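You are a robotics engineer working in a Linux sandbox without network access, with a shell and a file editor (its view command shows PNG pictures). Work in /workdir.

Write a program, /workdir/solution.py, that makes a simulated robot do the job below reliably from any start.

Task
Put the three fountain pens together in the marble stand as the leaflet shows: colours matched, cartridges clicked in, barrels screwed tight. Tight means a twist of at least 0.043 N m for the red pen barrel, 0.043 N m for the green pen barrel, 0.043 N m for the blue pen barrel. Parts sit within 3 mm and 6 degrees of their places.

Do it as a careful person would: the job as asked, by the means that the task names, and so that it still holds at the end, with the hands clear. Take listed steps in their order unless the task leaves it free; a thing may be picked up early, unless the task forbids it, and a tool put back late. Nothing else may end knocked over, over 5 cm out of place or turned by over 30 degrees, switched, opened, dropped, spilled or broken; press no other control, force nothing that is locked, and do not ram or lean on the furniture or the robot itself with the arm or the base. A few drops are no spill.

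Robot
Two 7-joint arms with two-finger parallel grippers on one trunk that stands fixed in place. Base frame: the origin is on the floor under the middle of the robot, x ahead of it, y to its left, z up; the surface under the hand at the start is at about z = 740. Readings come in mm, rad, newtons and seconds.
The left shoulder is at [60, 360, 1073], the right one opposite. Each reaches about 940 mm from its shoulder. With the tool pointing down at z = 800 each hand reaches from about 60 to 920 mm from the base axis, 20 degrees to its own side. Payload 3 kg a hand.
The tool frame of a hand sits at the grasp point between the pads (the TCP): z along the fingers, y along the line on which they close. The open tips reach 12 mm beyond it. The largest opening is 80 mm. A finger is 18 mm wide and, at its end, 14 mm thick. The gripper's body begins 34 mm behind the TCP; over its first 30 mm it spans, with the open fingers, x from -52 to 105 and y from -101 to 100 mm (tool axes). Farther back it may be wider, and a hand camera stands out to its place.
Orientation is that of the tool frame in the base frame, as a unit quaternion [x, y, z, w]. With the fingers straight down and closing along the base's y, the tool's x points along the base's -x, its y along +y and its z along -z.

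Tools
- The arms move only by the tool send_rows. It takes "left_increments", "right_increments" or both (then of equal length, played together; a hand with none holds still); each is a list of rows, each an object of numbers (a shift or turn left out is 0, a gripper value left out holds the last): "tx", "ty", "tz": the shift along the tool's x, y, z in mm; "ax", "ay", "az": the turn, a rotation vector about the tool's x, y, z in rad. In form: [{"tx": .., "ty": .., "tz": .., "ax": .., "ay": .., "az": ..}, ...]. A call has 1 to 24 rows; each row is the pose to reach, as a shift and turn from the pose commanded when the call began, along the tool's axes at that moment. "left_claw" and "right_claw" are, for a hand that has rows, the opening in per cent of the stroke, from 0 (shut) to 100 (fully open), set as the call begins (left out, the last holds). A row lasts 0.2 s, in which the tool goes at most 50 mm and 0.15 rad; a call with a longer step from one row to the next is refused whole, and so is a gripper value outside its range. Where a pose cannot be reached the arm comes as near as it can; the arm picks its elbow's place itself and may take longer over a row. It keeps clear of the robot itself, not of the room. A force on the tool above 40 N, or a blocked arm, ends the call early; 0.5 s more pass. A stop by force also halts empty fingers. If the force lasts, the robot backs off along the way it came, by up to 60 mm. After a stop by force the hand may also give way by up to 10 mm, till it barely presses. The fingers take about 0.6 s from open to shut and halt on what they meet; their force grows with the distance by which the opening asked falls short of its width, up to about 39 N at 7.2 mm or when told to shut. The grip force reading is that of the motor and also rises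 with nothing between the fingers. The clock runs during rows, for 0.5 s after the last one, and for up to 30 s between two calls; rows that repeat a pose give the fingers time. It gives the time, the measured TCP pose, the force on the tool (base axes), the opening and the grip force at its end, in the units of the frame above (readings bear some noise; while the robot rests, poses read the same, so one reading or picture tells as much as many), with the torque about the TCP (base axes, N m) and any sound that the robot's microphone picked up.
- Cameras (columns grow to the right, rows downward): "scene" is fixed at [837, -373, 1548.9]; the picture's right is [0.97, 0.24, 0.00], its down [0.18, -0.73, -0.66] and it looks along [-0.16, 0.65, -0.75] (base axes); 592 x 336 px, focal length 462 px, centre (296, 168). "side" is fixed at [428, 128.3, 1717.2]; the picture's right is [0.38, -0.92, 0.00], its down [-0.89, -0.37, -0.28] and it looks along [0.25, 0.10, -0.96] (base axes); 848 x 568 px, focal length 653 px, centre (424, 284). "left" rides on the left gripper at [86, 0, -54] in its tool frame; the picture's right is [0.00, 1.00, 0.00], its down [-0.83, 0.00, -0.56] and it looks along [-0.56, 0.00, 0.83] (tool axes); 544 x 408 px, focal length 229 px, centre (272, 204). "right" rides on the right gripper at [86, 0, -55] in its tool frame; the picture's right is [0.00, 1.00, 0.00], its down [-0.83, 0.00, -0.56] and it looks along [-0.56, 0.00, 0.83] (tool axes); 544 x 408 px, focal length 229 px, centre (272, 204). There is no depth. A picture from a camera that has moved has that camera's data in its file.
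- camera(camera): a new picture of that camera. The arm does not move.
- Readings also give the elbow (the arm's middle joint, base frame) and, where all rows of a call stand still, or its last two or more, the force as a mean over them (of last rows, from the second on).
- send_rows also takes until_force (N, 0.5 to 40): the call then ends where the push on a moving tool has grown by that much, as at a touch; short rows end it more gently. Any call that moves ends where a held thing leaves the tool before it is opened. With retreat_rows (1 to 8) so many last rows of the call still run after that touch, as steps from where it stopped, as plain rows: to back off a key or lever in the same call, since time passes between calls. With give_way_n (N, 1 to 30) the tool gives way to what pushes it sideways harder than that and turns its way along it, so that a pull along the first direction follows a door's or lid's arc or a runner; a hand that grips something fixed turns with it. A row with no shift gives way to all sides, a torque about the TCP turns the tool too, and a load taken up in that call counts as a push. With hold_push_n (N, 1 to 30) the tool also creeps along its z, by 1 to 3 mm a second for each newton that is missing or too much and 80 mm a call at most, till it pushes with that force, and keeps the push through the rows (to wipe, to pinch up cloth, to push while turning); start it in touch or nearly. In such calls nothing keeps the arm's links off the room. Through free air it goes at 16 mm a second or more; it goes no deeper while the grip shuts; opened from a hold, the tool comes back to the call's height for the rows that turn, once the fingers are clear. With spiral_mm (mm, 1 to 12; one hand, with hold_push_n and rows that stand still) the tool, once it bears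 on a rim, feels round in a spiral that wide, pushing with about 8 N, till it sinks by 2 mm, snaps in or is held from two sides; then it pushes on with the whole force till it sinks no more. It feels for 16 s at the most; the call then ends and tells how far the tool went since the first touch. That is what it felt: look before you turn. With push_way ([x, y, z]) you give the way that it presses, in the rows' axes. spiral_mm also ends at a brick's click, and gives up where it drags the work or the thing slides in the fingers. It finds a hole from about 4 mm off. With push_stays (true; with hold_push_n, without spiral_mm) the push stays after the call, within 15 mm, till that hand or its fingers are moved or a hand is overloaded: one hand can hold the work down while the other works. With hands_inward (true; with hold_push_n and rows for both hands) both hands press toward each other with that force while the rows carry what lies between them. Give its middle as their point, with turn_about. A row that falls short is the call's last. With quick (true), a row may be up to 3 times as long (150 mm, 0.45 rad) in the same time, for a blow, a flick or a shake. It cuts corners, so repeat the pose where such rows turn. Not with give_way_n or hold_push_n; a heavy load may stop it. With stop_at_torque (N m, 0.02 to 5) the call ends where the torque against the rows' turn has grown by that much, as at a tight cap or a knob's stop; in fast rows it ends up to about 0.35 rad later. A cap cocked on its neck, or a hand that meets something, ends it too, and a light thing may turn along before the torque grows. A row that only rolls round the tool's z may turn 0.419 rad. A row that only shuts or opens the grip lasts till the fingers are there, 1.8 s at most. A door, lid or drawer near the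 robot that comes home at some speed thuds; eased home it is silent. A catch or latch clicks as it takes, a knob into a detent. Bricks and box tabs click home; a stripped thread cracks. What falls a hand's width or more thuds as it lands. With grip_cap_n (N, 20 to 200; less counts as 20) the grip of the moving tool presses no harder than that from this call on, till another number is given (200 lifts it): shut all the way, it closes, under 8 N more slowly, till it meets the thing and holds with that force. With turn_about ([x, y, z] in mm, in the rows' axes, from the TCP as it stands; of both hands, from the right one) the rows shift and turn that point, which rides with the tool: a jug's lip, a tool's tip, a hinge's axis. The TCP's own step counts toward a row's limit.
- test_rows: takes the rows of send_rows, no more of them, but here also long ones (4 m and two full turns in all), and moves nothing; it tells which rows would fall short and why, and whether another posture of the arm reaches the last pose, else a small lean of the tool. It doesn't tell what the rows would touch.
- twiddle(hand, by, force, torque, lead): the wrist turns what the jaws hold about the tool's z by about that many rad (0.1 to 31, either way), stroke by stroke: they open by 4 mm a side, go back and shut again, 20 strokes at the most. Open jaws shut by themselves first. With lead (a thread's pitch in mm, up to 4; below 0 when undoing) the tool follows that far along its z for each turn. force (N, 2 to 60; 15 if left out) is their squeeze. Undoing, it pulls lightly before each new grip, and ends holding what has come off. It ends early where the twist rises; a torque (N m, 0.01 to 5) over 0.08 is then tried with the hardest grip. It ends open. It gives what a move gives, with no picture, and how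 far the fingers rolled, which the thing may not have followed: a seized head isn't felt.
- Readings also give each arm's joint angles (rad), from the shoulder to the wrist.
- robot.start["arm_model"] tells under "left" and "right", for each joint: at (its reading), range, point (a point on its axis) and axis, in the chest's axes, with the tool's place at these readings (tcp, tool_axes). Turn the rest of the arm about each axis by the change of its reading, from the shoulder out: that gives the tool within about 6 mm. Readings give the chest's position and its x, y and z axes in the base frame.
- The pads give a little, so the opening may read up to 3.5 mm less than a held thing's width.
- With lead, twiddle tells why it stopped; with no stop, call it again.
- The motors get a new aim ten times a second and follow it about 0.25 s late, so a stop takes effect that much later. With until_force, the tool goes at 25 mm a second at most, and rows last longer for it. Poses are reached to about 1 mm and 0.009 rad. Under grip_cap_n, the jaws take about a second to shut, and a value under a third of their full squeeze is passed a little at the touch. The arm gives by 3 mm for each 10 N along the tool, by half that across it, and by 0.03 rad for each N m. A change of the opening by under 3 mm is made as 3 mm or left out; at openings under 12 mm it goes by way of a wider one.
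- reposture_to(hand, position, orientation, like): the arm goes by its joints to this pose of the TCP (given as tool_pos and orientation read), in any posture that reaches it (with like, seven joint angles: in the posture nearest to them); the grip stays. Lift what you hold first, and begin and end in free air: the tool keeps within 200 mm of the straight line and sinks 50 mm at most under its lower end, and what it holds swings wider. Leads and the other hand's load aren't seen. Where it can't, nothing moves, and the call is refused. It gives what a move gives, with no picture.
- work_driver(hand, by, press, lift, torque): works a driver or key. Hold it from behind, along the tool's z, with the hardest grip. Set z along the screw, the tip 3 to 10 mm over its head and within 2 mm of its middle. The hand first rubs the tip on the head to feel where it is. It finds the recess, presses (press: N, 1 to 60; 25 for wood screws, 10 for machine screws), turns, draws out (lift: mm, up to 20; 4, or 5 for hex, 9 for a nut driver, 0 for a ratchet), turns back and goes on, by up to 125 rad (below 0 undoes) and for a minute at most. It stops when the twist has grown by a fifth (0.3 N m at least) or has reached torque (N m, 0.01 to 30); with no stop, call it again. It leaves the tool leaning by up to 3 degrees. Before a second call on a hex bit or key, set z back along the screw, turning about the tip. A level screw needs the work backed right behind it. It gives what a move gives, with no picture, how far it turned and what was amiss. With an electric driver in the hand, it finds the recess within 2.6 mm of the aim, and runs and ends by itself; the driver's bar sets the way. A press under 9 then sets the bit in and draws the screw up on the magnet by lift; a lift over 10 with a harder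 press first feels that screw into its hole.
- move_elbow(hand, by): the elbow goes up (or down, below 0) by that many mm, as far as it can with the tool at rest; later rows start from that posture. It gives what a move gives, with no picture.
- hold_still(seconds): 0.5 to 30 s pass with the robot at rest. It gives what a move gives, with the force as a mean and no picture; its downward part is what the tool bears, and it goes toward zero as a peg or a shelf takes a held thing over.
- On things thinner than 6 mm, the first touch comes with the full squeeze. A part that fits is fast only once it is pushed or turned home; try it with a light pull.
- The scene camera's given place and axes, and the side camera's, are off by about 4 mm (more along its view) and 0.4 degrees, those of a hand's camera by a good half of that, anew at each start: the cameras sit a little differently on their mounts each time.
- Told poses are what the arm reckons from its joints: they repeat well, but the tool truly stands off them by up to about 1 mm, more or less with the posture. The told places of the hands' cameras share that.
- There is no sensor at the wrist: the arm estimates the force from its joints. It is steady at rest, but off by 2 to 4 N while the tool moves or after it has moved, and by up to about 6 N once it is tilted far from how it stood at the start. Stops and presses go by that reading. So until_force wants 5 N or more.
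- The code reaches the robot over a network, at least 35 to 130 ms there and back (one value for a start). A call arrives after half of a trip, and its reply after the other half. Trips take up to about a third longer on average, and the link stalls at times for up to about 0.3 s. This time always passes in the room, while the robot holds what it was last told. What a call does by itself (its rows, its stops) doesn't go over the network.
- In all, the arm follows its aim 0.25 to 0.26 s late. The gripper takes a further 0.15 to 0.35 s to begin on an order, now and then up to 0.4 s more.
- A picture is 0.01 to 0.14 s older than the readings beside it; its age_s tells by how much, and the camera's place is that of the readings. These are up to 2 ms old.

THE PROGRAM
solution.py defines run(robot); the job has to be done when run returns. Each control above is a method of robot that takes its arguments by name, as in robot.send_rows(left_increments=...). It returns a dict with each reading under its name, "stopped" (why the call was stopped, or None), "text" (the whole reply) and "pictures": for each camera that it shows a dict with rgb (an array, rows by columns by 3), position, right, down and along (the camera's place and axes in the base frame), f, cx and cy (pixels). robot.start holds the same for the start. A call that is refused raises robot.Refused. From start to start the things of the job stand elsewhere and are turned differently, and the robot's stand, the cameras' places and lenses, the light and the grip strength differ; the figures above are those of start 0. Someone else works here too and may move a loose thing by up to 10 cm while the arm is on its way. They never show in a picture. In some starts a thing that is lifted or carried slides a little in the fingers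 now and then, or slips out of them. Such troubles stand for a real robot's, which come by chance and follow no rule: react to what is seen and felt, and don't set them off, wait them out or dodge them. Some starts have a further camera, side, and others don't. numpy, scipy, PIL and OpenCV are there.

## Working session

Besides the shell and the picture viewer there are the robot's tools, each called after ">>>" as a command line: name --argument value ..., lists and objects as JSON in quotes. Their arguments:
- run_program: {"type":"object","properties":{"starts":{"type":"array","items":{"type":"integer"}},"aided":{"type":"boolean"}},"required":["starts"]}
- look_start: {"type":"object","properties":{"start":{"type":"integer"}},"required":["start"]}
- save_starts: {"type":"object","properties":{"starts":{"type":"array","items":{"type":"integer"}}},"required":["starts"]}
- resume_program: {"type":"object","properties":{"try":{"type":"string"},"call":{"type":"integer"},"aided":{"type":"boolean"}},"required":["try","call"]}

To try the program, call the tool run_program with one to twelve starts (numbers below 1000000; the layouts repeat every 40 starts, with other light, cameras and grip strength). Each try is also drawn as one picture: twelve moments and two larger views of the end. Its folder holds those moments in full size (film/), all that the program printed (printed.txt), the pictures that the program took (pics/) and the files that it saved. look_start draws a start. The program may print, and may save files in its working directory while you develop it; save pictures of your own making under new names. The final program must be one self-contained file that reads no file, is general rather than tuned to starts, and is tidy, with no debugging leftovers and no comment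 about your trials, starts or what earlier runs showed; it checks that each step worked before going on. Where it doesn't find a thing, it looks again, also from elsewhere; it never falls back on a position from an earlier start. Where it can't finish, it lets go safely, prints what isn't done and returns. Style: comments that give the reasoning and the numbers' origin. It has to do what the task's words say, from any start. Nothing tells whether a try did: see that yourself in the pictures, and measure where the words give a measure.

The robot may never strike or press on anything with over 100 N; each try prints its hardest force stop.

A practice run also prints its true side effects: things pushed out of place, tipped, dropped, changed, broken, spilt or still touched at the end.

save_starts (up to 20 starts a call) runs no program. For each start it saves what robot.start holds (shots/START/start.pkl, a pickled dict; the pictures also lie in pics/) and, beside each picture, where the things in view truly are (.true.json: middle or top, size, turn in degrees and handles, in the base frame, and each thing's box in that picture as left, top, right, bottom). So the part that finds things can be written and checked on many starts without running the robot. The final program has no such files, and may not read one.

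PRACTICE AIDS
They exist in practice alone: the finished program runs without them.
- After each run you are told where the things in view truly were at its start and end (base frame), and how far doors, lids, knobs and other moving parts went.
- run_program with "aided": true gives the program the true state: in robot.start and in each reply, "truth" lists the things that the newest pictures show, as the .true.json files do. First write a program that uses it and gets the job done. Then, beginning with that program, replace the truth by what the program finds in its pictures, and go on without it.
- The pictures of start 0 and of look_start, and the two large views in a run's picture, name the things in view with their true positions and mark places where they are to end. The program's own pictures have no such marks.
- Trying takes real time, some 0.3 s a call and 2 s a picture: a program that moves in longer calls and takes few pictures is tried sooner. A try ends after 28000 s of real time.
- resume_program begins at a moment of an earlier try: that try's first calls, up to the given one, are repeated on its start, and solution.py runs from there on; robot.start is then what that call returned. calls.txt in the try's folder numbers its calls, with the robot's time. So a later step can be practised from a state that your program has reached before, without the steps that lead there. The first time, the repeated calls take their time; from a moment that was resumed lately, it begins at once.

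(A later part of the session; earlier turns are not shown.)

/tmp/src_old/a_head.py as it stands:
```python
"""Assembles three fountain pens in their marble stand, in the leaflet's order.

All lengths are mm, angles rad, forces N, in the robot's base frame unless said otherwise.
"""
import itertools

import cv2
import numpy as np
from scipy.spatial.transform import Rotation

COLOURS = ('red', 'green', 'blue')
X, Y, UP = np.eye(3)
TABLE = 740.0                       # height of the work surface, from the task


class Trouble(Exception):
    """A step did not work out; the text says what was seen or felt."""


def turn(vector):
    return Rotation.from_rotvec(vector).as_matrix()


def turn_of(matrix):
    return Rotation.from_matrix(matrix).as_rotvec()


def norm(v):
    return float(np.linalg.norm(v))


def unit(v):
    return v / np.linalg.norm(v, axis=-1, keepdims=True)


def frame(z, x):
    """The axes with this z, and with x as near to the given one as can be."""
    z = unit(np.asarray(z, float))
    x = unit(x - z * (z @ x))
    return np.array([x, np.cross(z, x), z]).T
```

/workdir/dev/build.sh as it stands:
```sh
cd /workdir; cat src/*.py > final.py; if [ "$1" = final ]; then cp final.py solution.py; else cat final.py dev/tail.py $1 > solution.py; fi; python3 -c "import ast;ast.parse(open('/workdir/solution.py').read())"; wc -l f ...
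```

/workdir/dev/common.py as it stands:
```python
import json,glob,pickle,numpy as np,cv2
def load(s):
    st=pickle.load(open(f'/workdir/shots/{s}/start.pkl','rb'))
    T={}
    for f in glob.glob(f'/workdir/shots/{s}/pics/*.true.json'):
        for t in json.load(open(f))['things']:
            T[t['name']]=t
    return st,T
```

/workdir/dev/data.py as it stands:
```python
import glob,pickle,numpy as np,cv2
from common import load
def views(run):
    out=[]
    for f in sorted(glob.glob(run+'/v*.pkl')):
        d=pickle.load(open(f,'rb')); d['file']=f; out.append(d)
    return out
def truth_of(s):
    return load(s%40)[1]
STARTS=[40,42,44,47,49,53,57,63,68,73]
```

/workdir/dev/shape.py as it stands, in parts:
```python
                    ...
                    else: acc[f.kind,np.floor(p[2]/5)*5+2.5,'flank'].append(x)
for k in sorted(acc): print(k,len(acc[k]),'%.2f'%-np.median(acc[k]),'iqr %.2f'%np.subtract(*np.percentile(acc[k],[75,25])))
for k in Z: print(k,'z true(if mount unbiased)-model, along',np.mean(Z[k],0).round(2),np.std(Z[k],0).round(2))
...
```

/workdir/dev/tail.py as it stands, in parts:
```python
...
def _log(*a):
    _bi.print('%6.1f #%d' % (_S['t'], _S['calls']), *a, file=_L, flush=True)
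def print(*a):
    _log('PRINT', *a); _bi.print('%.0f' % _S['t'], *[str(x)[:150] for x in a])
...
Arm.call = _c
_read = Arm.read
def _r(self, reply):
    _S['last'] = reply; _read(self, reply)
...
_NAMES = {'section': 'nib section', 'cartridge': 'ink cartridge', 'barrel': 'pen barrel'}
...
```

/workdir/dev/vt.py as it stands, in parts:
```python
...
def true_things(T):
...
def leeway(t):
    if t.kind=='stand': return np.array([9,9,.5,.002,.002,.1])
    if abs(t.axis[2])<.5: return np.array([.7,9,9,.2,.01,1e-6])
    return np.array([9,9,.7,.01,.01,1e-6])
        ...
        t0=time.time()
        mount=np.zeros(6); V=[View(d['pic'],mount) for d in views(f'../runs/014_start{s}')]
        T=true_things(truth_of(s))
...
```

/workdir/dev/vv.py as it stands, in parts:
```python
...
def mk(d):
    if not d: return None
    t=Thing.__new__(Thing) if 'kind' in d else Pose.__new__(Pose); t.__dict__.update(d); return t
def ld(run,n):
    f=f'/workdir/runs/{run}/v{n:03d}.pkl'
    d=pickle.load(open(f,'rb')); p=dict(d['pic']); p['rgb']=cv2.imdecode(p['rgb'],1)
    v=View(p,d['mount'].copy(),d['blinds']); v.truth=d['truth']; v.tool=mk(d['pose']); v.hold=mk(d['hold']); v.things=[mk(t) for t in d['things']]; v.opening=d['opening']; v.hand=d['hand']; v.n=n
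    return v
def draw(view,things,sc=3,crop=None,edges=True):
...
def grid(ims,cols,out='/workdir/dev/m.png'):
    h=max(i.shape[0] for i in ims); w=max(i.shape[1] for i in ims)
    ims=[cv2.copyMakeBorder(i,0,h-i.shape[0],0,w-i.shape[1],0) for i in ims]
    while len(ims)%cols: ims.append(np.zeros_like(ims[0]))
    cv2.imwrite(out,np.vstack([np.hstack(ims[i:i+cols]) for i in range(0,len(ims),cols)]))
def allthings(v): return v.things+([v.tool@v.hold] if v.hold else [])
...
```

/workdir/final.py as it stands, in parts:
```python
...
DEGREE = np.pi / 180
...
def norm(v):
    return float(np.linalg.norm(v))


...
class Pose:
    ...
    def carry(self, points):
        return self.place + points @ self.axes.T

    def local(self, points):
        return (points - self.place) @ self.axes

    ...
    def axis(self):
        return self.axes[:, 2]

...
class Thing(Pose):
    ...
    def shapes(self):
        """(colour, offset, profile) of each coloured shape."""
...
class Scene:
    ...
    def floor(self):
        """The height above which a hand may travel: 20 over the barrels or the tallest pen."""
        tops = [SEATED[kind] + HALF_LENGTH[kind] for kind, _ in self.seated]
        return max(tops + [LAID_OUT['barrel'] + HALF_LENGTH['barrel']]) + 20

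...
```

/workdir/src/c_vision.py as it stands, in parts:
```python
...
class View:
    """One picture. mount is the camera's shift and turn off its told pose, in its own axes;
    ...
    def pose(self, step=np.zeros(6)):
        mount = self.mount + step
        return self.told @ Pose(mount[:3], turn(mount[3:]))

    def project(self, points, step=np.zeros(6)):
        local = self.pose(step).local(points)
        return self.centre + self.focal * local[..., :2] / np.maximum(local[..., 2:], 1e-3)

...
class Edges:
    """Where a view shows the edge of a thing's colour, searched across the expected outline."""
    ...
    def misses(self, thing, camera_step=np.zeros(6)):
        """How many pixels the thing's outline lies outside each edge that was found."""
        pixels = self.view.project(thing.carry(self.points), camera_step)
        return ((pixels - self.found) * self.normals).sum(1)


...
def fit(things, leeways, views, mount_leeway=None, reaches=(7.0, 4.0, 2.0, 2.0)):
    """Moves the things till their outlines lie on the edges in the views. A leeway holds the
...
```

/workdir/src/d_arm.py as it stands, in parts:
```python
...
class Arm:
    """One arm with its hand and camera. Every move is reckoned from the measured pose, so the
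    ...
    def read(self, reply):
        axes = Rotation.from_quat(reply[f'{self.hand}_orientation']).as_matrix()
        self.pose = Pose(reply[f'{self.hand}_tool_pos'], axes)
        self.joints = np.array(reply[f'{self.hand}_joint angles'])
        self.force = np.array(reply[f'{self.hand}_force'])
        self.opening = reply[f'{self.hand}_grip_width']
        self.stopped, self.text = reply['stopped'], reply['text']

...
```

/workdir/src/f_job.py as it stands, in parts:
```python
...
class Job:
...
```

```bash
cd /workdir/dev; cat > hold.py <<'E'
from vv import *
N={'section': 'nib section', 'cartridge': 'ink cartridge', 'barrel': 'pen barrel'}
for run in sys.argv[1:]:
  for f in sorted(glob.glob(f'/workdir/runs/{run}/v*.pkl')):
    d=pickle.load(open(f,'rb'))
    if not d['hold']: continue
    h=mk(d['hold']); tool=mk(d['pose']); x=d['truth'].get(f'{h.colour} {N[h.kind]}')
    if not x: print(run,f[-7:-4],h,'unseen'); continue
    loc=tool.local(np.array(x['centre']))
    print(run,f[-7:-4],d['hand'][0],str(h).ljust(16),'prior',h.place.round(1),'true-prior',(loc-h.place).round(1),'tilt',x['tilt'],'exp %.0f'%np.degrees(np.arccos(min(1,(tool@h).axis[2]))),'yaw',x['yaw'],'w',d['opening'])
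E
python3 hold.py 017_start1 017_start4 017_start3 017_start2; grep -E "hold|mouth" ../runs/017_start2/log.txt | cut -c1-130
```

```text
017_start1 009 l red section      prior [10.5  0.   2.8] true-prior [-1.9  0.4  0. ] tilt 0 exp 0 yaw 157.0 w 13.7
017_start1 010 r red section      prior [-10.3  -0.    3. ] true-prior [-1.9  0.6 -0.4] tilt 0 exp 0 yaw 156.0 w 8.6
017_start1 011 l red section      prior [ 0.3  0.  19.9] true-prior [ 0.1 -0.5 -1.9] tilt 1 exp 0 yaw -127.0 w 14.1
017_start1 012 l red section      prior [-0.2 -0.  19.7] true-prior [ 0.9 -0.3 -2.2] tilt 0 exp 0 yaw -127.0 w 14.1
017_start1 016 l green section    prior [9.2 0.  2.7] true-prior [-0.5  0.6 -0.9] tilt 1 exp 0 yaw 151.0 w 13.9
017_start1 017 r green section    prior [-11.9  -0.    3.1] true-prior [-0.5  0.3  0.5] tilt 1 exp 0 yaw 151.0 w 9.0
017_start4 009 l blue section     prior [9.5 0.  4.1] true-prior [-3.1  0.3 -0.4] tilt 0 exp 0 yaw 179.0 w 13.7
017_start4 010 r blue section     prior [-10.7   0.    3.6] true-prior [-3.1 -0.   0.4] tilt 0 exp 0 yaw 179.0 w 8.8
017_start4 011 l blue section     prior [-0.3 -0.  19.6] true-prior [ 0.4 -0.  -3.3] tilt 1 exp 0 yaw -91.0 w 14.2
017_start4 012 l blue section     prior [-0.8 -0.2 19.3] true-prior [ 1.2 -0.5 -3. ] tilt 1 exp 0 yaw -91.0 w 14.2
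017_start4 016 l green section    prior [10.1  0.   3.5] true-prior [-3.  -0.1 -0.4] tilt 0 exp 0 yaw 175.0 w 13.7
017_start4 017 r green section    prior [-11.   -0.    3.2] true-prior [-2.  -0.1  0.4] tilt 0 exp 0 yaw 175.0 w 8.6
017_start4 018 l green section    prior [-0.2 -0.  19.9] true-prior [ 1.2 -0.6 -1.6] tilt 1 exp 0 yaw -95.0 w 14.0
017_start4 019 l green section    prior [-0.6 -0.1 21. ] true-prior [ 1.6 -0.4 -3.9] tilt 1 exp 0 yaw -95.0 w 14.0
017_start4 020 l green section    prior [-1.  -0.  20.9] true-prior [ 1.6 -0.6 -3.5] tilt 2 exp 0 yaw -97.0 w 14.2
017_start4 021 l green section    prior [-1.4  0.  21.2] true-prior [ 1.2 -0.3 -3.8] tilt 1 exp 0 yaw -97.0 w 14.2
017_start4 022 l green section    prior [-1.8  0.  21.8] true-prior [ 1.5  0.2 -4.6] tilt 3 exp 0 yaw -97.0 w 14.2
017_start4 023 l green section    prior [-2.2  0.  22.5] true-prior [ 1.6 -0.  -5.6] tilt 2 exp 0 yaw -97.0 w 14.2
017_start4 024 l green section    prior [-2.5  0.1 21.8] true-prior [ 2.  -0.6 -3.6] tilt 4 exp 0 yaw -97.0 w 14.2
017_start4 025 l green section    prior [-2.7  0.1 23.1] true-prior [ 2.1  0.4 -5.9] tilt 4 exp 0 yaw -97.0 w 14.2
017_start4 026 l green section    prior [-2.9  0.2 22.8] true-prior [ 1.6 -0.8 -6. ] tilt 6 exp 0 yaw -97.0 w 14.2
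017_start4 027 l green section    prior [-3.1  0.  23. ] true-prior [ 2.3  0.2 -5.1] tilt 6 exp 0 yaw -97.0 w 14.2
017_start3 009 l blue section     prior [10.2 -0.   3.5] true-prior [-1.2 -0.3 -1.3] tilt 0 exp 0 yaw -179.0 w 13.6
017_start2 009 l blue section     prior [9.6 0.  3.2] true-prior [-2.   1.  -0.7] tilt 1 exp 0 yaw 132.0 w 13.4
017_start2 010 r blue section     prior [-10.8   0.    3.1] true-prior [-3.   1.5  1. ] tilt 1 exp 0 yaw 131.0 w 9.0
017_start2 011 l blue section     prior [-0.2  0.  19.4] true-prior [-1.2  1.  -1.9] tilt 0 exp 0 yaw -134.0 w 14.3
017_start2 012 l blue section     prior [-0.7  0.1 18.2] true-prior [-0.4  0.7 -0.9] tilt 1 exp 0 yaw -134.0 w 14.3
017_start2 016 l green section    prior [10.1  0.   3.6] true-prior [-1.8 -0.2 -1.5] tilt 1 exp 0 yaw 155.0 w 13.6
017_start2 017 r green section    prior [-11.1   0.    2.7] true-prior [-2.8  0.5  1.5] tilt 0 exp 0 yaw 155.0 w 8.6
017_start2 018 l green section    prior [-0.   0.  20.4] true-prior [ 0.1  0.9 -1.8] tilt 0 exp 0 yaw -111.0 w 14.1
017_start2 019 l green section    prior [-0.5 -0.1 21. ] true-prior [ 0.3  0.6 -2.8] tilt 1 exp 0 yaw -111.0 w 14.1
017_start2 023 l red section      prior [ 9.9 -0.   2.3] true-prior [-2.4  0.2 -0.3] tilt 1 exp 0 yaw 156.0 w 13.6
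017_start2 024 r red section      prior [-11.9   0.    3.6] true-prior [-2.4  0.2  0.3] tilt 0 exp 0 yaw 156.0 w 8.6
017_start2 025 l red section      prior [ 0.1  0.  19.6] true-prior [-0.8  0.8 -2.2] tilt 0 exp 0 yaw -94.0 w 14.1
017_start2 026 l red section      prior [-0.5  0.  18.6] true-prior [-1.2  1.  -1.4] tilt 1 exp 0 yaw -94.0 w 14.1
017_start2 030 l blue cartridge   prior [ 4.9 -0.  27. ] true-prior [-2.1  1.5 -0.2] tilt 0 exp 0 yaw -149.0 w 6.2
017_start2 031 l blue cartridge   prior [ 4.   0.5 26.6] true-prior [-0.6 -0.4 -0.5] tilt 0 exp 0 yaw -148.0 w 6.2
017_start2 035 l green cartridge  prior [ 5.2 -0.  27.2] true-prior [-2.7  0.8 -0.3] tilt 1 exp 0 yaw -178.0 w 6.2
017_start2 036 l green cartridge  prior [ 4.6 -0.1 27. ] true-prior [-1.7  1.  -0.3] tilt 1 exp 0 yaw -179.0 w 6.2
017_start2 040 l red cartridge    prior [ 5.9 -0.  27.2] true-prior [-2.6  0.6 -0.4] tilt 1 exp 0 yaw -164.0 w 6.2
017_start2 041 l red cartridge    prior [ 4.9 -0.  26.9] true-prior [-2.1  0.6  0.1] tilt 1 exp 0 yaw -164.0 w 6.2
017_start2 045 l blue barrel      prior [-0.1 -0.  28.7] true-prior [-0.6  1.2 -0.6] tilt 1 exp 0 yaw -148.0 w 14.1
017_start2 046 l blue barrel      prior [ 0.1  0.2 29.2] true-prior [-0.6  1.2 -1.2] tilt 1 exp 0 yaw -148.0 w 14.1
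017_start2 053 l green barrel     prior [ 5.1 -0.  27.9] true-prior [-0.6  0.5 -0.9] tilt 1 exp 0 yaw -164.0 w 14.1
017_start2 054 l green barrel     prior [ 5.5 -0.2 28.2] true-prior [-1.   1.4 -0.2] tilt 1 exp 0 yaw -164.0 w 14.1
017_start2 061 l red barrel       prior [-0.3  0.  28.1] true-prior [-1.5  1.  -0.1] tilt 1 exp 0 yaw -148.0 w 14.3
017_start2 062 l red barrel       prior [-0.4 -0.2 28.6] true-prior [-1.3  1.6 -0. ] tilt 1 exp 0 yaw -148.0 w 14.3
  89.6 #56   hold blue section@[-0.7  0.1 18.2]/[   1.   -0. -100.] agree 0.52 ERR [-0.9 -0.7 -0.7] true [768.0, 201.0, 902.0] til
  89.6 #56   mouth [767.5 201.1 802. ] off [0. 0. 5.]
  93.4 #59   hold blue section@[-1.  -0.2 18.4]/[   1.    0. -100.] agree 0.56 ERR [-0.4 -0.9 -1.1] true [768.0, 201.0, 844.0] til
  93.4 #59   mouth [767.5 200.9 802. ] off [0. 0. 5.]
 166.7 #111   hold green section@[-0.5 -0.1 21. ]/[   1.    0. -100.] agree 0.47 ERR [ 0.2 -1.1 -2.4] true [749.0, 267.0, 902.0] t
 166.7 #111   mouth [747.8 266.2 802. ] off [0. 0. 5.]
 170.5 #114   hold green section@[-1.  -0.1 20.4]/[   1.    0. -100.] agree 0.56 ERR [ 0.6 -0.8 -2.2] true [747.0, 267.0, 846.0] t
 170.5 #114   mouth [747.9 266.2 802. ] off [0. 0. 5.]
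 244.9 #166   hold red section@[-0.5  0.  18.6]/[   0.   -0. -100.] agree 0.66 ERR [-0.2 -0.8 -1.2] true [730.0, 332.0, 902.0] til
 244.9 #166   mouth [728.7 331.3 802. ] off [0. 0. 5.]
 248.8 #169   hold red section@[-0.9  0.  19. ]/[   1.   -0. -100.] agree 0.63 ERR [-0.7 -1.  -1.8] true [730.0, 332.0, 845.0] til
 248.8 #169   mouth [728.5 331.5 802. ] off [0. 0. 5.]
 275.8 #192   hold blue cartridge@[ 4.   0.5 26.6]/[-20.  -0. -98.] agree 0.51 ERR [-1.3 -1.  -0.1] true [769.0, 202.0, 900.0] til
 275.8 #192   mouth [767.1 201.2 828. ] off [ -0.3  -0.  -18. ]
 278.6 #195   hold blue cartridge@[ 3.7 -0.2 26.5]/[-20.   0. -98.] agree 0.87 ERR [-0.1 -0.3 -0.4] true [767.0, 201.0, 868.0] til
 278.6 #195   mouth [767.1 200.9 828. ] off [ -0.3   0.  -18. ]
 315.4 #226   hold green cartridge@[ 4.6 -0.1 27. ]/[-20.   0. -98.] agree 0.80 ERR [-2.  -0.9 -0.4] true [751.0, 267.0, 927.0] ti
 315.4 #226   mouth [748.2 266.  828. ] off [  0.   0. -18.]
 319.3 #229   hold green cartridge@[ 3.8 -0.2 26.7]/[-20.   0. -98.] agree 0.92 ERR [-0.9 -1.1 -0.2] true [750.0, 267.0, 868.0] ti
 319.3 #229   mouth [747.6 266.5 828. ] off [ -0.6   0.4 -18. ]
 357.2 #260   hold red cartridge@[ 4.9 -0.  26.9]/[-20.   0. -98.] agree 0.82 ERR [-1.5 -0.7 -0.4] true [732.0, 332.0, 927.0] tilt
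 357.2 #260   mouth [729.2 331.2 828. ] off [  0.   0. -18.]
 361.1 #263   hold red cartridge@[ 4.2 -0.1 26.7]/[-20.   0. -98.] agree 0.93 ERR [-1.5 -0.7 -0. ] true [731.0, 332.0, 868.0] tilt
 361.1 #263   mouth [728.9 331.3 828. ] off [ -0.1  -0.1 -18. ]
 396.5 #293   hold blue barrel@[ 0.1  0.2 29.2]/[  -1.   -0. -100.] agree 0.82 ERR [-1.1 -0.7 -1.1] true [768.0, 202.0, 941.0] til
 396.5 #293   mouth [765.6 201.3 876. ] off [-1.5  0.6 13. ]
 398.5 #296   hold blue barrel@[-0.2 -0.1 29.3]/[  -1.   -0. -100.] agree 0.73 ERR [-0.7 -1.4 -1.3] true [766.0, 202.0, 931.0] til
 398.5 #296   mouth [767.4 200.6 876. ] off [ 0.3  0.1 13. ]
 644.0 #434   hold green barrel@[ 5.5 -0.2 28.2]/[-21.  -0. -98.] agree 0.89 ERR [-0.7 -0.8 -1.3] true [749.0, 267.0, 972.0] tilt 
 644.0 #434   mouth [746.7 265.6 876. ] off [-1.4  0.  13. ]
 647.2 #437   hold green barrel@[ 5.3 -0.4 28.4]/[-21.  -0. -98.] agree 0.91 ERR [-0.7 -1.5 -0.5] true [747.0, 267.0, 931.0] tilt 
 647.2 #437   mouth [746.3 265.9 876. ] off [-2.   0.1 13. ]
 893.8 #574   hold red barrel@[-0.4 -0.2 28.6]/[   0.   -1. -100.] agree 0.88 ERR [-1.4 -1.2 -0.6] true [730.0, 332.0, 971.0] tilt
 893.8 #574   mouth [727.2 330.5 876. ] off [-1.7 -0.1 13. ]
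 897.7 #577   hold red barrel@[-0.8 -0.1 28.6]/[   0.   -1. -100.] agree 0.87 ERR [-0.9 -1.4  0. ] true [729.0, 332.0, 930.0] tilt
 897.7 #577   mouth [727.8 330.9 876. ] off [-1.2  0.1 13. ]
```

```bash
cd /workdir; sed -n 95,108p runs/017_start1/calls.txt | cut -c1-200; ls runs/017_start1/pics | head -30; grep -n "truth" dev/lib0.py | head
```

```text
95 141.4 s camera
96 142.2 s send_rows
97 144.9 s reposture_to
98 147.7 s send_rows
99 148.5 s send_rows
100 149.3 s send_rows
101 150.8 s send_rows
102 152.0 s send_rows
103 153.2 s send_rows
104 154.2 s send_rows
105 156.3 s reposture_to
106 158.2 s reposture_to
107 160.1 s reposture_to
108 162.0 s reposture_to
000_left.json
000_left.png
000_right.json
000_right.png
000_scene.json
000_scene.png
000_side.json
000_side.png
005_left.json
005_left.png
007_left.json
007_left.png
011_left.json
011_left.png
014_left.json
014_left.png
016_left.json
016_left.png
019_left.json
019_left.png
023_left.json
023_left.png
027_left.json
027_left.png
037_left.json
037_left.png
052_right.json
052_right.png
071_left.json
071_left.png
48:        pickle.dump(dict(pic=p,last={k:v for k,v in s.last.items() if k!='pictures'},truth=r.get('truth')),open('v%02d_%s.pkl'%(s.n,name or cam),'wb'))
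50:def truth(r):
51:    return {x['name']:x for x in r['truth']}
```

```bash
cd /workdir; cat > dev/watch.py <<'E'
# watch the held part after every call
_c0 = Arm.call; _W = {}
def _cw(self, control, **k):
    _c0(self, control, **k)
    for a in _S['job'].arms:
        if a.hold:
            _S['calls'] += 1
            r = a.robot.camera(camera=a.hand); T = {x['name']: x for x in r.get('truth') or []}
            x = T.get(f'{a.hold.colour} {_NAMES[a.hold.kind]}')
            if not x: _log('   watch', a.hand, 'unseen'); continue
            loc = a.pose.local(np.array(x['centre'])); key = (a.hand, a.hold.name)
            exp = np.degrees(np.arccos(min(1, (a.pose @ a.hold).axis[2])))
            if key not in _W or norm(loc - _W[key]) > 2.2 or abs(exp - x['tilt']) > 4:
                _log('   WATCH', 'first' if key not in _W else 'CHANGE', a.hand, a.hold, loc, 'prior', a.hold.place, 'tilt', x['tilt'], 'exp %.0f' % exp)
                _W[key] = loc
        else:
            for key in [k_ for k_ in _W if k_[0] == a.hand]: del _W[key]
Arm.call = _cw
E
python3 - <<'E'
def sub(f,a,b):
    s=open(f).read(); assert s.count(a)==1,(f,a,s.count(a)); open(f,'w').write(s.replace(a,b))
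sub('dev/tail.py',"_read = Arm.read\n","""_follow = Arm.follow
def _f(self, poses, **o):
    r = _follow(self, poses, **o)
    if r and 'hold_push_n' not in o and 'left_claw' not in o and 'right_claw' not in o:
        _E.write('f %s %s %s\\n' % (self.hand, ' '.join('%.2f' % v for v in self.pose.place - poses[-1].place), _S['calls'])); _E.flush()
    return r
Arm.follow = _f; _E = open('errs.txt', 'w')
_rep = Arm.reposture
def _rp(self, goal, joints):
    _rep(self, goal, joints); _E.write('r %s %s %s\\n' % (self.hand, ' '.join('%.2f' % v for v in self.pose.place - goal.place), _S['calls']))
Arm.reposture = _rp
_read = Arm.read
""")
E
cat > /tmp/x.py <<'E'
def _stop(self, arm):
    if len(self.scene.seated) >= 1: raise SystemError('enough')
    _ins(self, arm)
_ins = Job.insert; Job.insert = _stop
E
sh dev/build.sh "dev/watch.py /tmp/x.py"; awk '$1>158 && $1<184' runs/017_start4/log.txt | cut -c1-230
```

```text
1228 final.py
 158.2 #106       l repo [] [734.9 330.5 974.4] z[   0.   -0. -100.] x[-71.  70.  -0.] F [ 0.1 -1.1  0.5] w 14.0 elb 328.2 q4 1.65
 159.9 #107       l repo [] [790.1 422.6 920.3] z[  -0.    0. -100.] x[-100.    0.    0.] F [-0.9 -0.7  0.7] w 14.0 elb 359.0 q4 1.37
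 159.9 #108    look left v18
 159.9 #108   hold green section@[-0.6 -0.1 21. ]/[   1.    0. -100.] agree 0.76 ERR [ 1.7  0.5 -2.7] true [789.0, 422.0, 902.0] tilt 1 yaw -95.0
 159.9 #108   confirm OK stand@[789.8 422.4 761.3]/[ -0.   0. 100.] moved [-0.2  0.1 -0. ] a 0.76 l 0.55 ERR [-1.2  0.4 -9.7] true [791.0, 422.0, 771.0] tilt 0 yaw -81.0
 159.9 #108   mouth [789.8 422.4 802. ] off [0. 0. 5.]
 160.8 #109       l send [1, 8.0] [788.9 422.3 919.8] z[  -0.    0. -100.] x[-100.    0.    0.] F [ 0.9 -1.5  1.2] w 14.0 elb 359.0 q4 1.38
 163.7 #110       l send [2, 8.0] [789.1 422.5 864.1] z[  -0.    0. -100.] x[-100.    0.    0.] F [ 0.  -1.9  2. ] w 14.0 elb 360.1 q4 1.39
 163.7 #111    look left v19
 163.7 #111   hold green section@[-1.  -0.  20.9]/[   1.    0. -100.] agree 0.62 ERR [ 2.   0.5 -3.8] true [788.0, 422.0, 847.0] tilt 1 yaw -95.0
 163.7 #111   confirm OK stand@[789.6 422.5 761.3]/[ -0.   0. 100.] moved [-0.1  0.1 -0. ] a 0.79 l 0.65 ERR [-1.4  0.5 -9.7] true [791.0, 422.0, 771.0] tilt 0 yaw -81.0
 163.7 #111   mouth [789.6 422.5 802. ] off [0. 0. 5.]
 164.6 #112       l send [1, 8.0] [789.1 422.4 864.3] z[  -0.   -0. -100.] x[-100.   -1.    0.] F [ 0.5 -1.3  2.4] w 14.0 elb 360.1 q4 1.39
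 165.4 #113       l send [1, 8.0] [788.9 422.3 858.9] z[  -2.    0. -100.] x[-100.    0.    2.] F [ 0.8 -1.6  1.9] w 14.0 elb 360.0 q4 1.38
 167.2 #114       l send [5, 8.0] [789.2 422.3 850.7] z[  -1.    0. -100.] x[-100.    0.    1.] F [-0.2 -1.5  0.7] w 14.0 elb 360.1 q4 1.38
 169.4 #115       l send [7, 8.0] [790.4 422.4 829.1] z[  -0.    0. -100.] x[-100.    0.    0.] F [ 2.6 -1.4  1.7] w 14.0 elb 361.0 q4 1.38 stopped in row 7 (left hand): the force on the tool changed by as much as was asked; the c
 169.4 #115 PRINT the green section came to rest 11 mm above its seat
 170.6 #116       l send [3] [788.6 422.6 920.1] z[  -1.    0. -100.] x[-100.    0.    1.] F [ 0.  -0.9  1. ] w 14.2 elb 360.8 q4 1.37
 170.6 #116 mount [section, green]
 170.6 #116 insert left hand
 170.6 #116 park right hand
 171.5 #117       l repo [] [788.7 422.6 920.4] z[  -1.    0. -100.] x[-100.    0.    1.] F [ 1.  -1.2  1.3] w 14.2 elb 360.8 q4 1.37
 171.5 #118    look left v20
 171.5 #118   hold green section@[-1.4  0.  21.2]/[   2.   -0. -100.] agree 0.57 ERR [ 2.   0.6 -3.8] true [788.0, 422.0, 903.0] tilt 2 yaw -97.0
 171.5 #118   confirm OK stand@[790.  422.4 761.3]/[ -0.   0. 100.] moved [ 0.4 -0.1  0. ] a 0.78 l 0.57 ERR [-1.   0.4 -9.7] true [791.0, 422.0, 771.0] tilt 0 yaw -81.0
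 171.5 #118   mouth [790.  422.4 802. ] off [0. 0. 5.]
 172.4 #119       l send [1, 8.0] [789.1 422.5 921. ] z[  -2.    0. -100.] x[-100.    0.    2.] F [-0.6 -1.8  0.8] w 14.2 elb 361.0 q4 1.35
 175.3 #120       l send [2, 8.0] [789.  422.3 864.4] z[  -1.    0. -100.] x[-100.    0.    1.] F [-1.1 -1.   0.8] w 14.2 elb 361.1 q4 1.38
 175.3 #121    look left v21
 175.3 #121   hold green section@[-1.8  0.  21.8]/[   2.   -0. -100.] agree 0.47 ERR [ 1.5  0.3 -4.4] true [789.0, 422.0, 847.0] tilt 1 yaw -97.0
 175.3 #121   confirm OK stand@[789.3 422.3 761.3]/[ -0.   0. 100.] moved [-0.7 -0.1 -0.1] a 0.78 l 0.65 ERR [-1.7  0.3 -9.7] true [791.0, 422.0, 771.0] tilt 0 yaw -81.0
 175.3 #121   mouth [789.3 422.3 802. ] off [0. 0. 5.]
 176.2 #122       l send [1, 8.0] [787.6 422.3 864. ] z[  -1.    0. -100.] x[-100.    0.    1.] F [ 0.2 -1.7  0.8] w 14.2 elb 361.0 q4 1.38
 177.0 #123       l send [1, 8.0] [788.  421.7 860.2] z[  -2.   -1. -100.] x[-100.    0.    2.] F [-0.4 -0.8  0. ] w 14.2 elb 362.0 q4 1.37
 177.8 #124       l send [1] [788.5 422.3 859.4] z[  -3.    0. -100.] x[-100.    0.    3.] F [-0.6 -2.3  1.6] w 14.2 elb 362.1 q4 1.36
 178.6 #125       l send [1] [787.9 422.7 859.8] z[  -1.    0. -100.] x[-100.    0.    1.] F [-0.4 -1.4 -1.2] w 14.2 elb 362.1 q4 1.38
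 180.0 #126       l send [4, 8.0] [787.7 422.9 852.1] z[  -2.    0. -100.] x[-100.    0.    2.] F [ 0.  -0.9  1.2] w 14.2 elb 362.1 q4 1.37
 182.4 #127       l send [8, 8.0] [789.8 422.1 828.6] z[  -2.    0. -100.] x[-100.   -0.    2.] F [2.3 0.1 3.2] w 14.2 elb 362.1 q4 1.36 stopped in row 8 (left hand): the force on the tool changed by as much as was asked; the comm
 182.4 #127 PRINT the green section came to rest 10 mm above its seat
 183.6 #128       l send [3] [788.4 421.9 921.1] z[  -2.    0. -100.] x[-100.   -0.    2.] F [ 0.3 -0.8  0.8] w 14.2 elb 362.0 q4 1.36
 183.6 #128 mount [section, green]
 183.6 #128 insert left hand
 183.6 #128 park right hand
```

>>> run_program --starts '[1]' --aided true

```text
start 1: the program ran to its end; ended at 169 s after 192 calls; force stops 0; side effects: fp section red is still touched; picture: runs/018_start1/film.png
truly, at the start (base frame, mm): marble pen stand middle [737.0, 251.0, 771.0], turned 85.0 degrees; red nib section middle [627.0, 165.0, 761.0], turned -93.0 degrees; green nib section middle [632.0, 265.0, 761.0], turned -93.0 degrees; blue nib section middle [630.0, 215.0, 761.0], turned -93.0 degrees; red ink cartridge middle [685.0, 4.0, 775.0], turned -160.0 degrees; red pen barrel middle [749.0, -26.0, 805.0], turned -160.0 degrees; green ink cartridge middle [703.0, -43.0, 775.0], turned -160.0 degrees; green pen barrel middle [715.0, 68.0, 805.0], turned -160.0 degrees; blue ink cartridge middle [668.0, 51.0, 775.0], turned -160.0 degrees; blue pen barrel middle [732.0, 21.0, 805.0], turned -160.0 degrees; shop door lever middle [389.0, 572.0, 1021.0], turned to -0.0 degrees (shut 0.0, open 40.0); dispenser cheek middle [705.0, -165.0, 766.0], turned -83.0 degrees; dispenser cheek middle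 [670.0, -225.0, 766.0], turned -97.0 degrees; spindle knob middle [670.0, -320.0, 756.0], turned 180.0 degrees; tape rail middle [800.0, -200.0, 752.0], turned -95.0 degrees; tape spindle middle [670.0, -420.0, 809.0], turned 180.0 degrees
truly, at the end (base frame, mm): marble pen stand middle [728.0, 251.0, 771.0], turned 79.0 degrees; red nib section middle [450.0, 299.0, 1065.0], turned -94.0 degrees; green nib section middle [632.0, 264.0, 761.0], turned -93.0 degrees; blue nib section middle [629.0, 214.0, 761.0], turned -93.0 degrees; red ink cartridge middle [685.0, 4.0, 775.0], turned -160.0 degrees; red pen barrel middle [749.0, -26.0, 805.0], turned -160.0 degrees; green ink cartridge middle [703.0, -43.0, 775.0], turned -160.0 degrees; green pen barrel middle [715.0, 68.0, 805.0], turned -160.0 degrees; blue ink cartridge middle [668.0, 51.0, 775.0], turned -160.0 degrees; blue pen barrel middle [732.0, 21.0, 805.0], turned -160.0 degrees; shop door lever middle [389.0, 572.0, 1021.0], turned to -0.0 degrees (shut 0.0, open 40.0); tape spindle middle [670.0, -420.0, 809.0], turned 180.0 degrees; spindle knob middle [670.0, -320.0, 756.0], turned 180.0 degrees; pen rest middle [638.0, 214.0, 749.0], turned -93.0 degrees; dispenser cheek middle [670.0, -225.0, 766.0], turned -97.0 degrees; dispenser cheek middle [705.0, -165.0, 766.0], turned -83.0 degrees
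truly, parts that move: shop door lever turns from 0 (shut) to 40 (open) degrees: -0 at the start, -0 to -0 on the way, -0 at the end
101 the red section came to rest -3 mm above its seat
116 the red section came to rest -3 mm above its seat
133 the red section came to rest -3 mm above its seat
147 the red section came to rest 9 mm above its seat
164 the red section came to rest -5 mm above its seat
164 not done: the red section came to rest -5 mm above its seat
end t=169 calls=192 pics=20 real=290 cpu=13
```

```bash
cd /workdir/runs; grep -E "WATCH|watch" 018_start1/log.txt | cut -c1-150; head -70 018_start1/errs.txt | paste - - - 
```

```text
  42.0 #26    WATCH first left red section [ 9.8 -0.7  2.1] prior [10.  -0.   3.2] tilt 90 exp 90
  64.9 #51    WATCH first right red section [-11.7  -0.2   3.8] prior [-10.6   0.    3.8] tilt 0 exp 0
  78.4 #68    WATCH first left red section [ 1.  -0.4 17.9] prior [ 0. -0. 19.] tilt 0 exp 0
r right 0.25 -0.15 0.40 1	r right -0.50 -0.80 -0.40 2	r left -0.20 0.45 -0.40 3
r left -0.29 0.63 0.30 5	r left -0.45 -0.08 0.05 7	r left -0.19 -0.47 -0.20 8
r left 0.37 0.48 -0.20 10	r left 0.27 -0.22 0.40 12	r left 0.37 -0.22 0.00 14
r left -0.19 0.00 -0.40 17	f left 0.13 -0.33 0.69 19	f left 0.23 -0.03 -0.16 20
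f left 0.22 -0.16 -0.25 22	f left 0.02 0.24 -0.36 23	f left -0.70 0.40 0.08 26
r left -0.34 0.17 -0.15 28	r left -0.17 0.05 -0.11 30	r right 0.34 -0.43 -0.12 35
r right 0.18 -0.06 -0.14 37	r right 0.41 -0.29 -0.16 39	f right -0.33 0.48 0.66 41
f right -0.13 -0.72 -0.44 43	f right 0.27 0.88 -0.34 45	f right 0.26 -0.49 0.62 47
f left 0.34 -0.01 0.30 53	r left -0.08 0.09 0.71 58	r left -0.16 0.09 -0.08 60
f left 0.23 -0.20 0.01 62	f left -0.44 -0.09 0.21 64	f right -0.90 0.12 -0.32 70
r right 0.13 0.60 0.07 72	r right -0.33 -0.40 -0.07 74	r right -0.20 -0.10 0.10 76
r left -0.20 -0.25 -0.02 78	f left 0.45 0.37 0.30 81	f left 0.05 0.37 0.04 83
f left -0.29 -0.72 -0.30 86	f left -0.09 -0.12 -0.16 88	f left 0.31 0.48 0.54 90
f left 0.41 -0.32 0.54 92	f left 0.40 0.90 -0.66 96	r left -0.12 -0.57 0.64 98
f left 0.16 0.42 -0.90 101	f left -0.44 -0.08 0.55 103	f left 0.13 -0.20 0.10 106
f left -0.47 0.40 0.08 108	f left 0.13 -0.10 -0.02 110	f left 0.23 -0.50 -0.32 112
f left 1.13 0.10 0.68 114	f left -1.10 0.00 -0.32 118	r left 0.48 0.08 -0.12 120
f left -0.30 -0.39 -0.20 123	f left -0.20 0.51 0.17 125	f left 0.03 0.40 0.20 128
f left -0.37 -0.60 -0.09 130	f left 0.23 0.30 -0.29 132	f left 0.23 0.20 -0.29 134
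f left -0.57 -0.40 0.81 136	f left 0.53 -0.70 0.01 138	f left -0.80 2.10 -0.99 142
r left -0.37 -0.00 -0.49 144	f left 0.63 0.32 1.00 147	f left -0.27 -0.28 -0.34 149
f left 0.09 -0.20 -0.10 152	f left -0.21 0.30 -0.48 154	f left -0.41 0.20 0.72 156
f left 0.19 -0.90 0.32 158	f left 0.09 0.70 -0.38 160	f left -0.70 1.00 -0.86 164
r left -0.06 0.19 -0.28 166		
```

```bash
cd /workdir/dev; cat > shape2.py <<'E'
from vt import *
import collections
exec(sys.argv[1] if len(sys.argv)>1 else '')
acc=collections.defaultdict(list); Z=collections.defaultdict(list); M=[]
for s in STARTS:
    mount=np.zeros(6); V=[View(d['pic'],mount) for d in views(f'../runs/014_start{s}')]
    T=true_things(truth_of(s))
    F=fit(T,[leeway(t) for t in T],V,np.array([2.5]*3+[.005]*3))
    L=[leeway(t) for t in T]
    for l,t in zip(L,T): l[:3]=1.5
    F=fit(T,L,V,np.array([2.5]*3+[.005]*3),reaches=(3,2,2,2))
    M.append(mount)
    mean=np.mean([a.place-b.place for a,b in zip(F,T) if a.kind!='section'],0)
    for f,t in zip(F,T):
        Z[f.kind].append(np.r_[f.place-t.place,(f.place-t.place-mean)@t.axis])
        for v in V[3:]:
            d=norm(v.pose().place-f.place)
            if d>230: continue
            e=Edges(f,v,3.0); m=e.misses(f)*d/v.focal*0.9
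            eye=f.local(v.pose().place)
            for p,x in zip(e.points,m):
                if f.kind=='stand':
                    acc[f.kind,round(p[2],1),'all'].append(x)
                else:
                    vs=[a for a,b in f.shapes()[0][2]]
                    if min(abs(p[2]-a) for a in vs)<1e-6: acc[f.kind,round(p[2],1),'arc'+('+' if eye[2]>p[2] else '-')].append(x)
                    else: acc[f.kind,np.floor(p[2]/10)*10+5,'flank'].append(x)
for k in sorted(acc): print(k[0],float(k[1]),k[2],len(acc[k]),'%.2f'%-np.median(acc[k]),'iqr %.2f'%np.subtract(*np.percentile(acc[k],[75,25])))
for k in Z: print(k,'fit-true xyz, along',np.mean(Z[k],0).round(2),np.std(Z[k],0).round(2))
np.set_printoptions(suppress=True); print(np.mean(M,0).round(4),np.std(M,0).round(4))
E
python3 shape2.py; python3 -c "
from common import *
st,T=load(1)
for k in ('red nib section','red ink cartridge','red pen barrel','marble pen stand'): print(T[k])"
```

```text
barrel -45.0 flank 320 -0.11 iqr 0.47
barrel -43.0 arc+ 1284 0.17 iqr 0.51
barrel -35.0 flank 1164 -0.03 iqr 0.43
barrel -25.0 flank 1159 0.02 iqr 0.48
barrel -15.0 flank 1118 0.04 iqr 0.60
barrel -5.0 flank 1115 -0.06 iqr 0.56
barrel 5.0 flank 1122 -0.13 iqr 0.56
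barrel 14.0 arc+ 23 0.07 iqr 1.05
barrel 15.0 flank 1063 -0.08 iqr 0.52
barrel 25.0 flank 1067 -0.02 iqr 0.45
barrel 30.0 arc+ 113 -0.02 iqr 0.61
barrel 35.0 flank 850 0.18 iqr 0.48
barrel 43.0 arc+ 590 0.43 iqr 0.70
barrel 45.0 flank 36 0.11 iqr 0.41
cartridge -15.0 flank 348 -0.02 iqr 0.40
cartridge -14.0 arc+ 465 0.00 iqr 0.42
cartridge -5.0 flank 828 -0.01 iqr 0.42
cartridge 5.0 flank 852 0.11 iqr 0.45
cartridge 15.0 flank 836 0.14 iqr 0.42
cartridge 25.0 flank 838 0.18 iqr 0.47
cartridge 30.0 arc+ 467 0.03 iqr 0.51
section -15.0 flank 37 -0.08 iqr 0.33
section -5.0 flank 408 0.06 iqr 0.31
section 5.0 flank 450 0.17 iqr 0.57
section 15.0 flank 297 0.21 iqr 0.32
section 17.0 arc+ 12 -0.10 iqr 0.40
section 17.0 arc- 520 -0.14 iqr 0.50
stand 0.0 all 907 0.06 iqr 0.28
stand 0.2 all 54 0.02 iqr 0.26
stand 0.8 all 54 0.01 iqr 0.28
stand 1.0 all 703 0.15 iqr 0.35
stand fit-true xyz, along [-0.01 -0.03  0.89  0.82] [1.23 0.74 0.26 0.33]
section fit-true xyz, along [-0.22 -0.05 -0.22 -0.13] [1.31 0.61 0.29 0.49]
cartridge fit-true xyz, along [-0.15 -0.06 -0.67 -0.75] [1.18 0.47 0.43 0.43]
barrel fit-true xyz, along [-0.14  0.09  0.55  0.48] [1.26 0.59 0.57 0.54]
[-0.4086  0.6743  1.578   0.0012  0.0014 -0.0001] [1.8576 1.4245 2.0401 0.0024 0.0023 0.0038]
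{'name': 'red nib section', 'centre': [627.0, 165.0, 761.0], 'size': [15.0, 15.0, 62.0], 'yaw': -93.0, 'tilt': 90, 'foot_top_z': [754.0, 769.0], 'box': [181, 183, 191, 214]}
{'name': 'red ink cartridge', 'centre': [685.0, 4.0, 775.0], 'size': [7.0, 7.0, 60.0], 'yaw': -160.0, 'tilt': 0, 'foot_top_z': [745.0, 805.0], 'box': [90, 222, 109, 240]}
{'name': 'red pen barrel', 'centre': [749.0, -26.0, 805.0], 'size': [15.0, 15.0, 88.0], 'yaw': -160.0, 'tilt': 0, 'foot_top_z': [761.0, 849.0], 'box': [72, 245, 109, 286]}
{'name': 'marble pen stand', 'centre': [737.0, 251.0, 771.0], 'size': [200.0, 60.0, 62.0], 'yaw': 85.0, 'tilt': 0, 'foot_top_z': [740.0, 802.0], 'box': [187, 223, 289, 264]}
```

```bash
cd /workdir/dev; python3 - <<'E'
from vv import *
ims=[]
for run,n in (('017_start1',8),('017_start2',8),('017_start4',8),('016_start0',12),('017_start2',12),('017_start4',12)):
    v=ld(run,n); sc=4
    im=draw(v,allthings(v),sc,edges=False)
    for side in (1,-1):
        y=side*v.opening/2
        P=v.project(v.tool.carry(np.array([[9,y,-6],[9,y,12],[9,y+side*14,12],[9,y+side*14,-6],[9,y,-6],[-9,y,-6]])))
        cv2.polylines(im,[(P*sc).astype(np.int32)],False,(0,255,0),1)
    ims.append(im[230*sc:345*sc,205*sc:340*sc]); print(run,v.mount[:3],v.mount[3:]/DEGREE)
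grid(ims,3)
E
```

```text
017_start1 [-0.01 -0.52  2.63] [ 0.11 -0.02 -0.02]
017_start2 [ 0.02  0.34 -1.02] [0.01 0.07 0.05]
017_start4 [ 1.06 -1.83  5.67] [0.14 0.06 0.01]
016_start0 [ 0.78 -2.53  5.69] [0.24 0.06 0.03]
017_start2 [ 0.02  0.34 -1.02] [0.01 0.07 0.05]
017_start4 [ 1.06 -1.83  5.67] [0.14 0.06 0.01]
```

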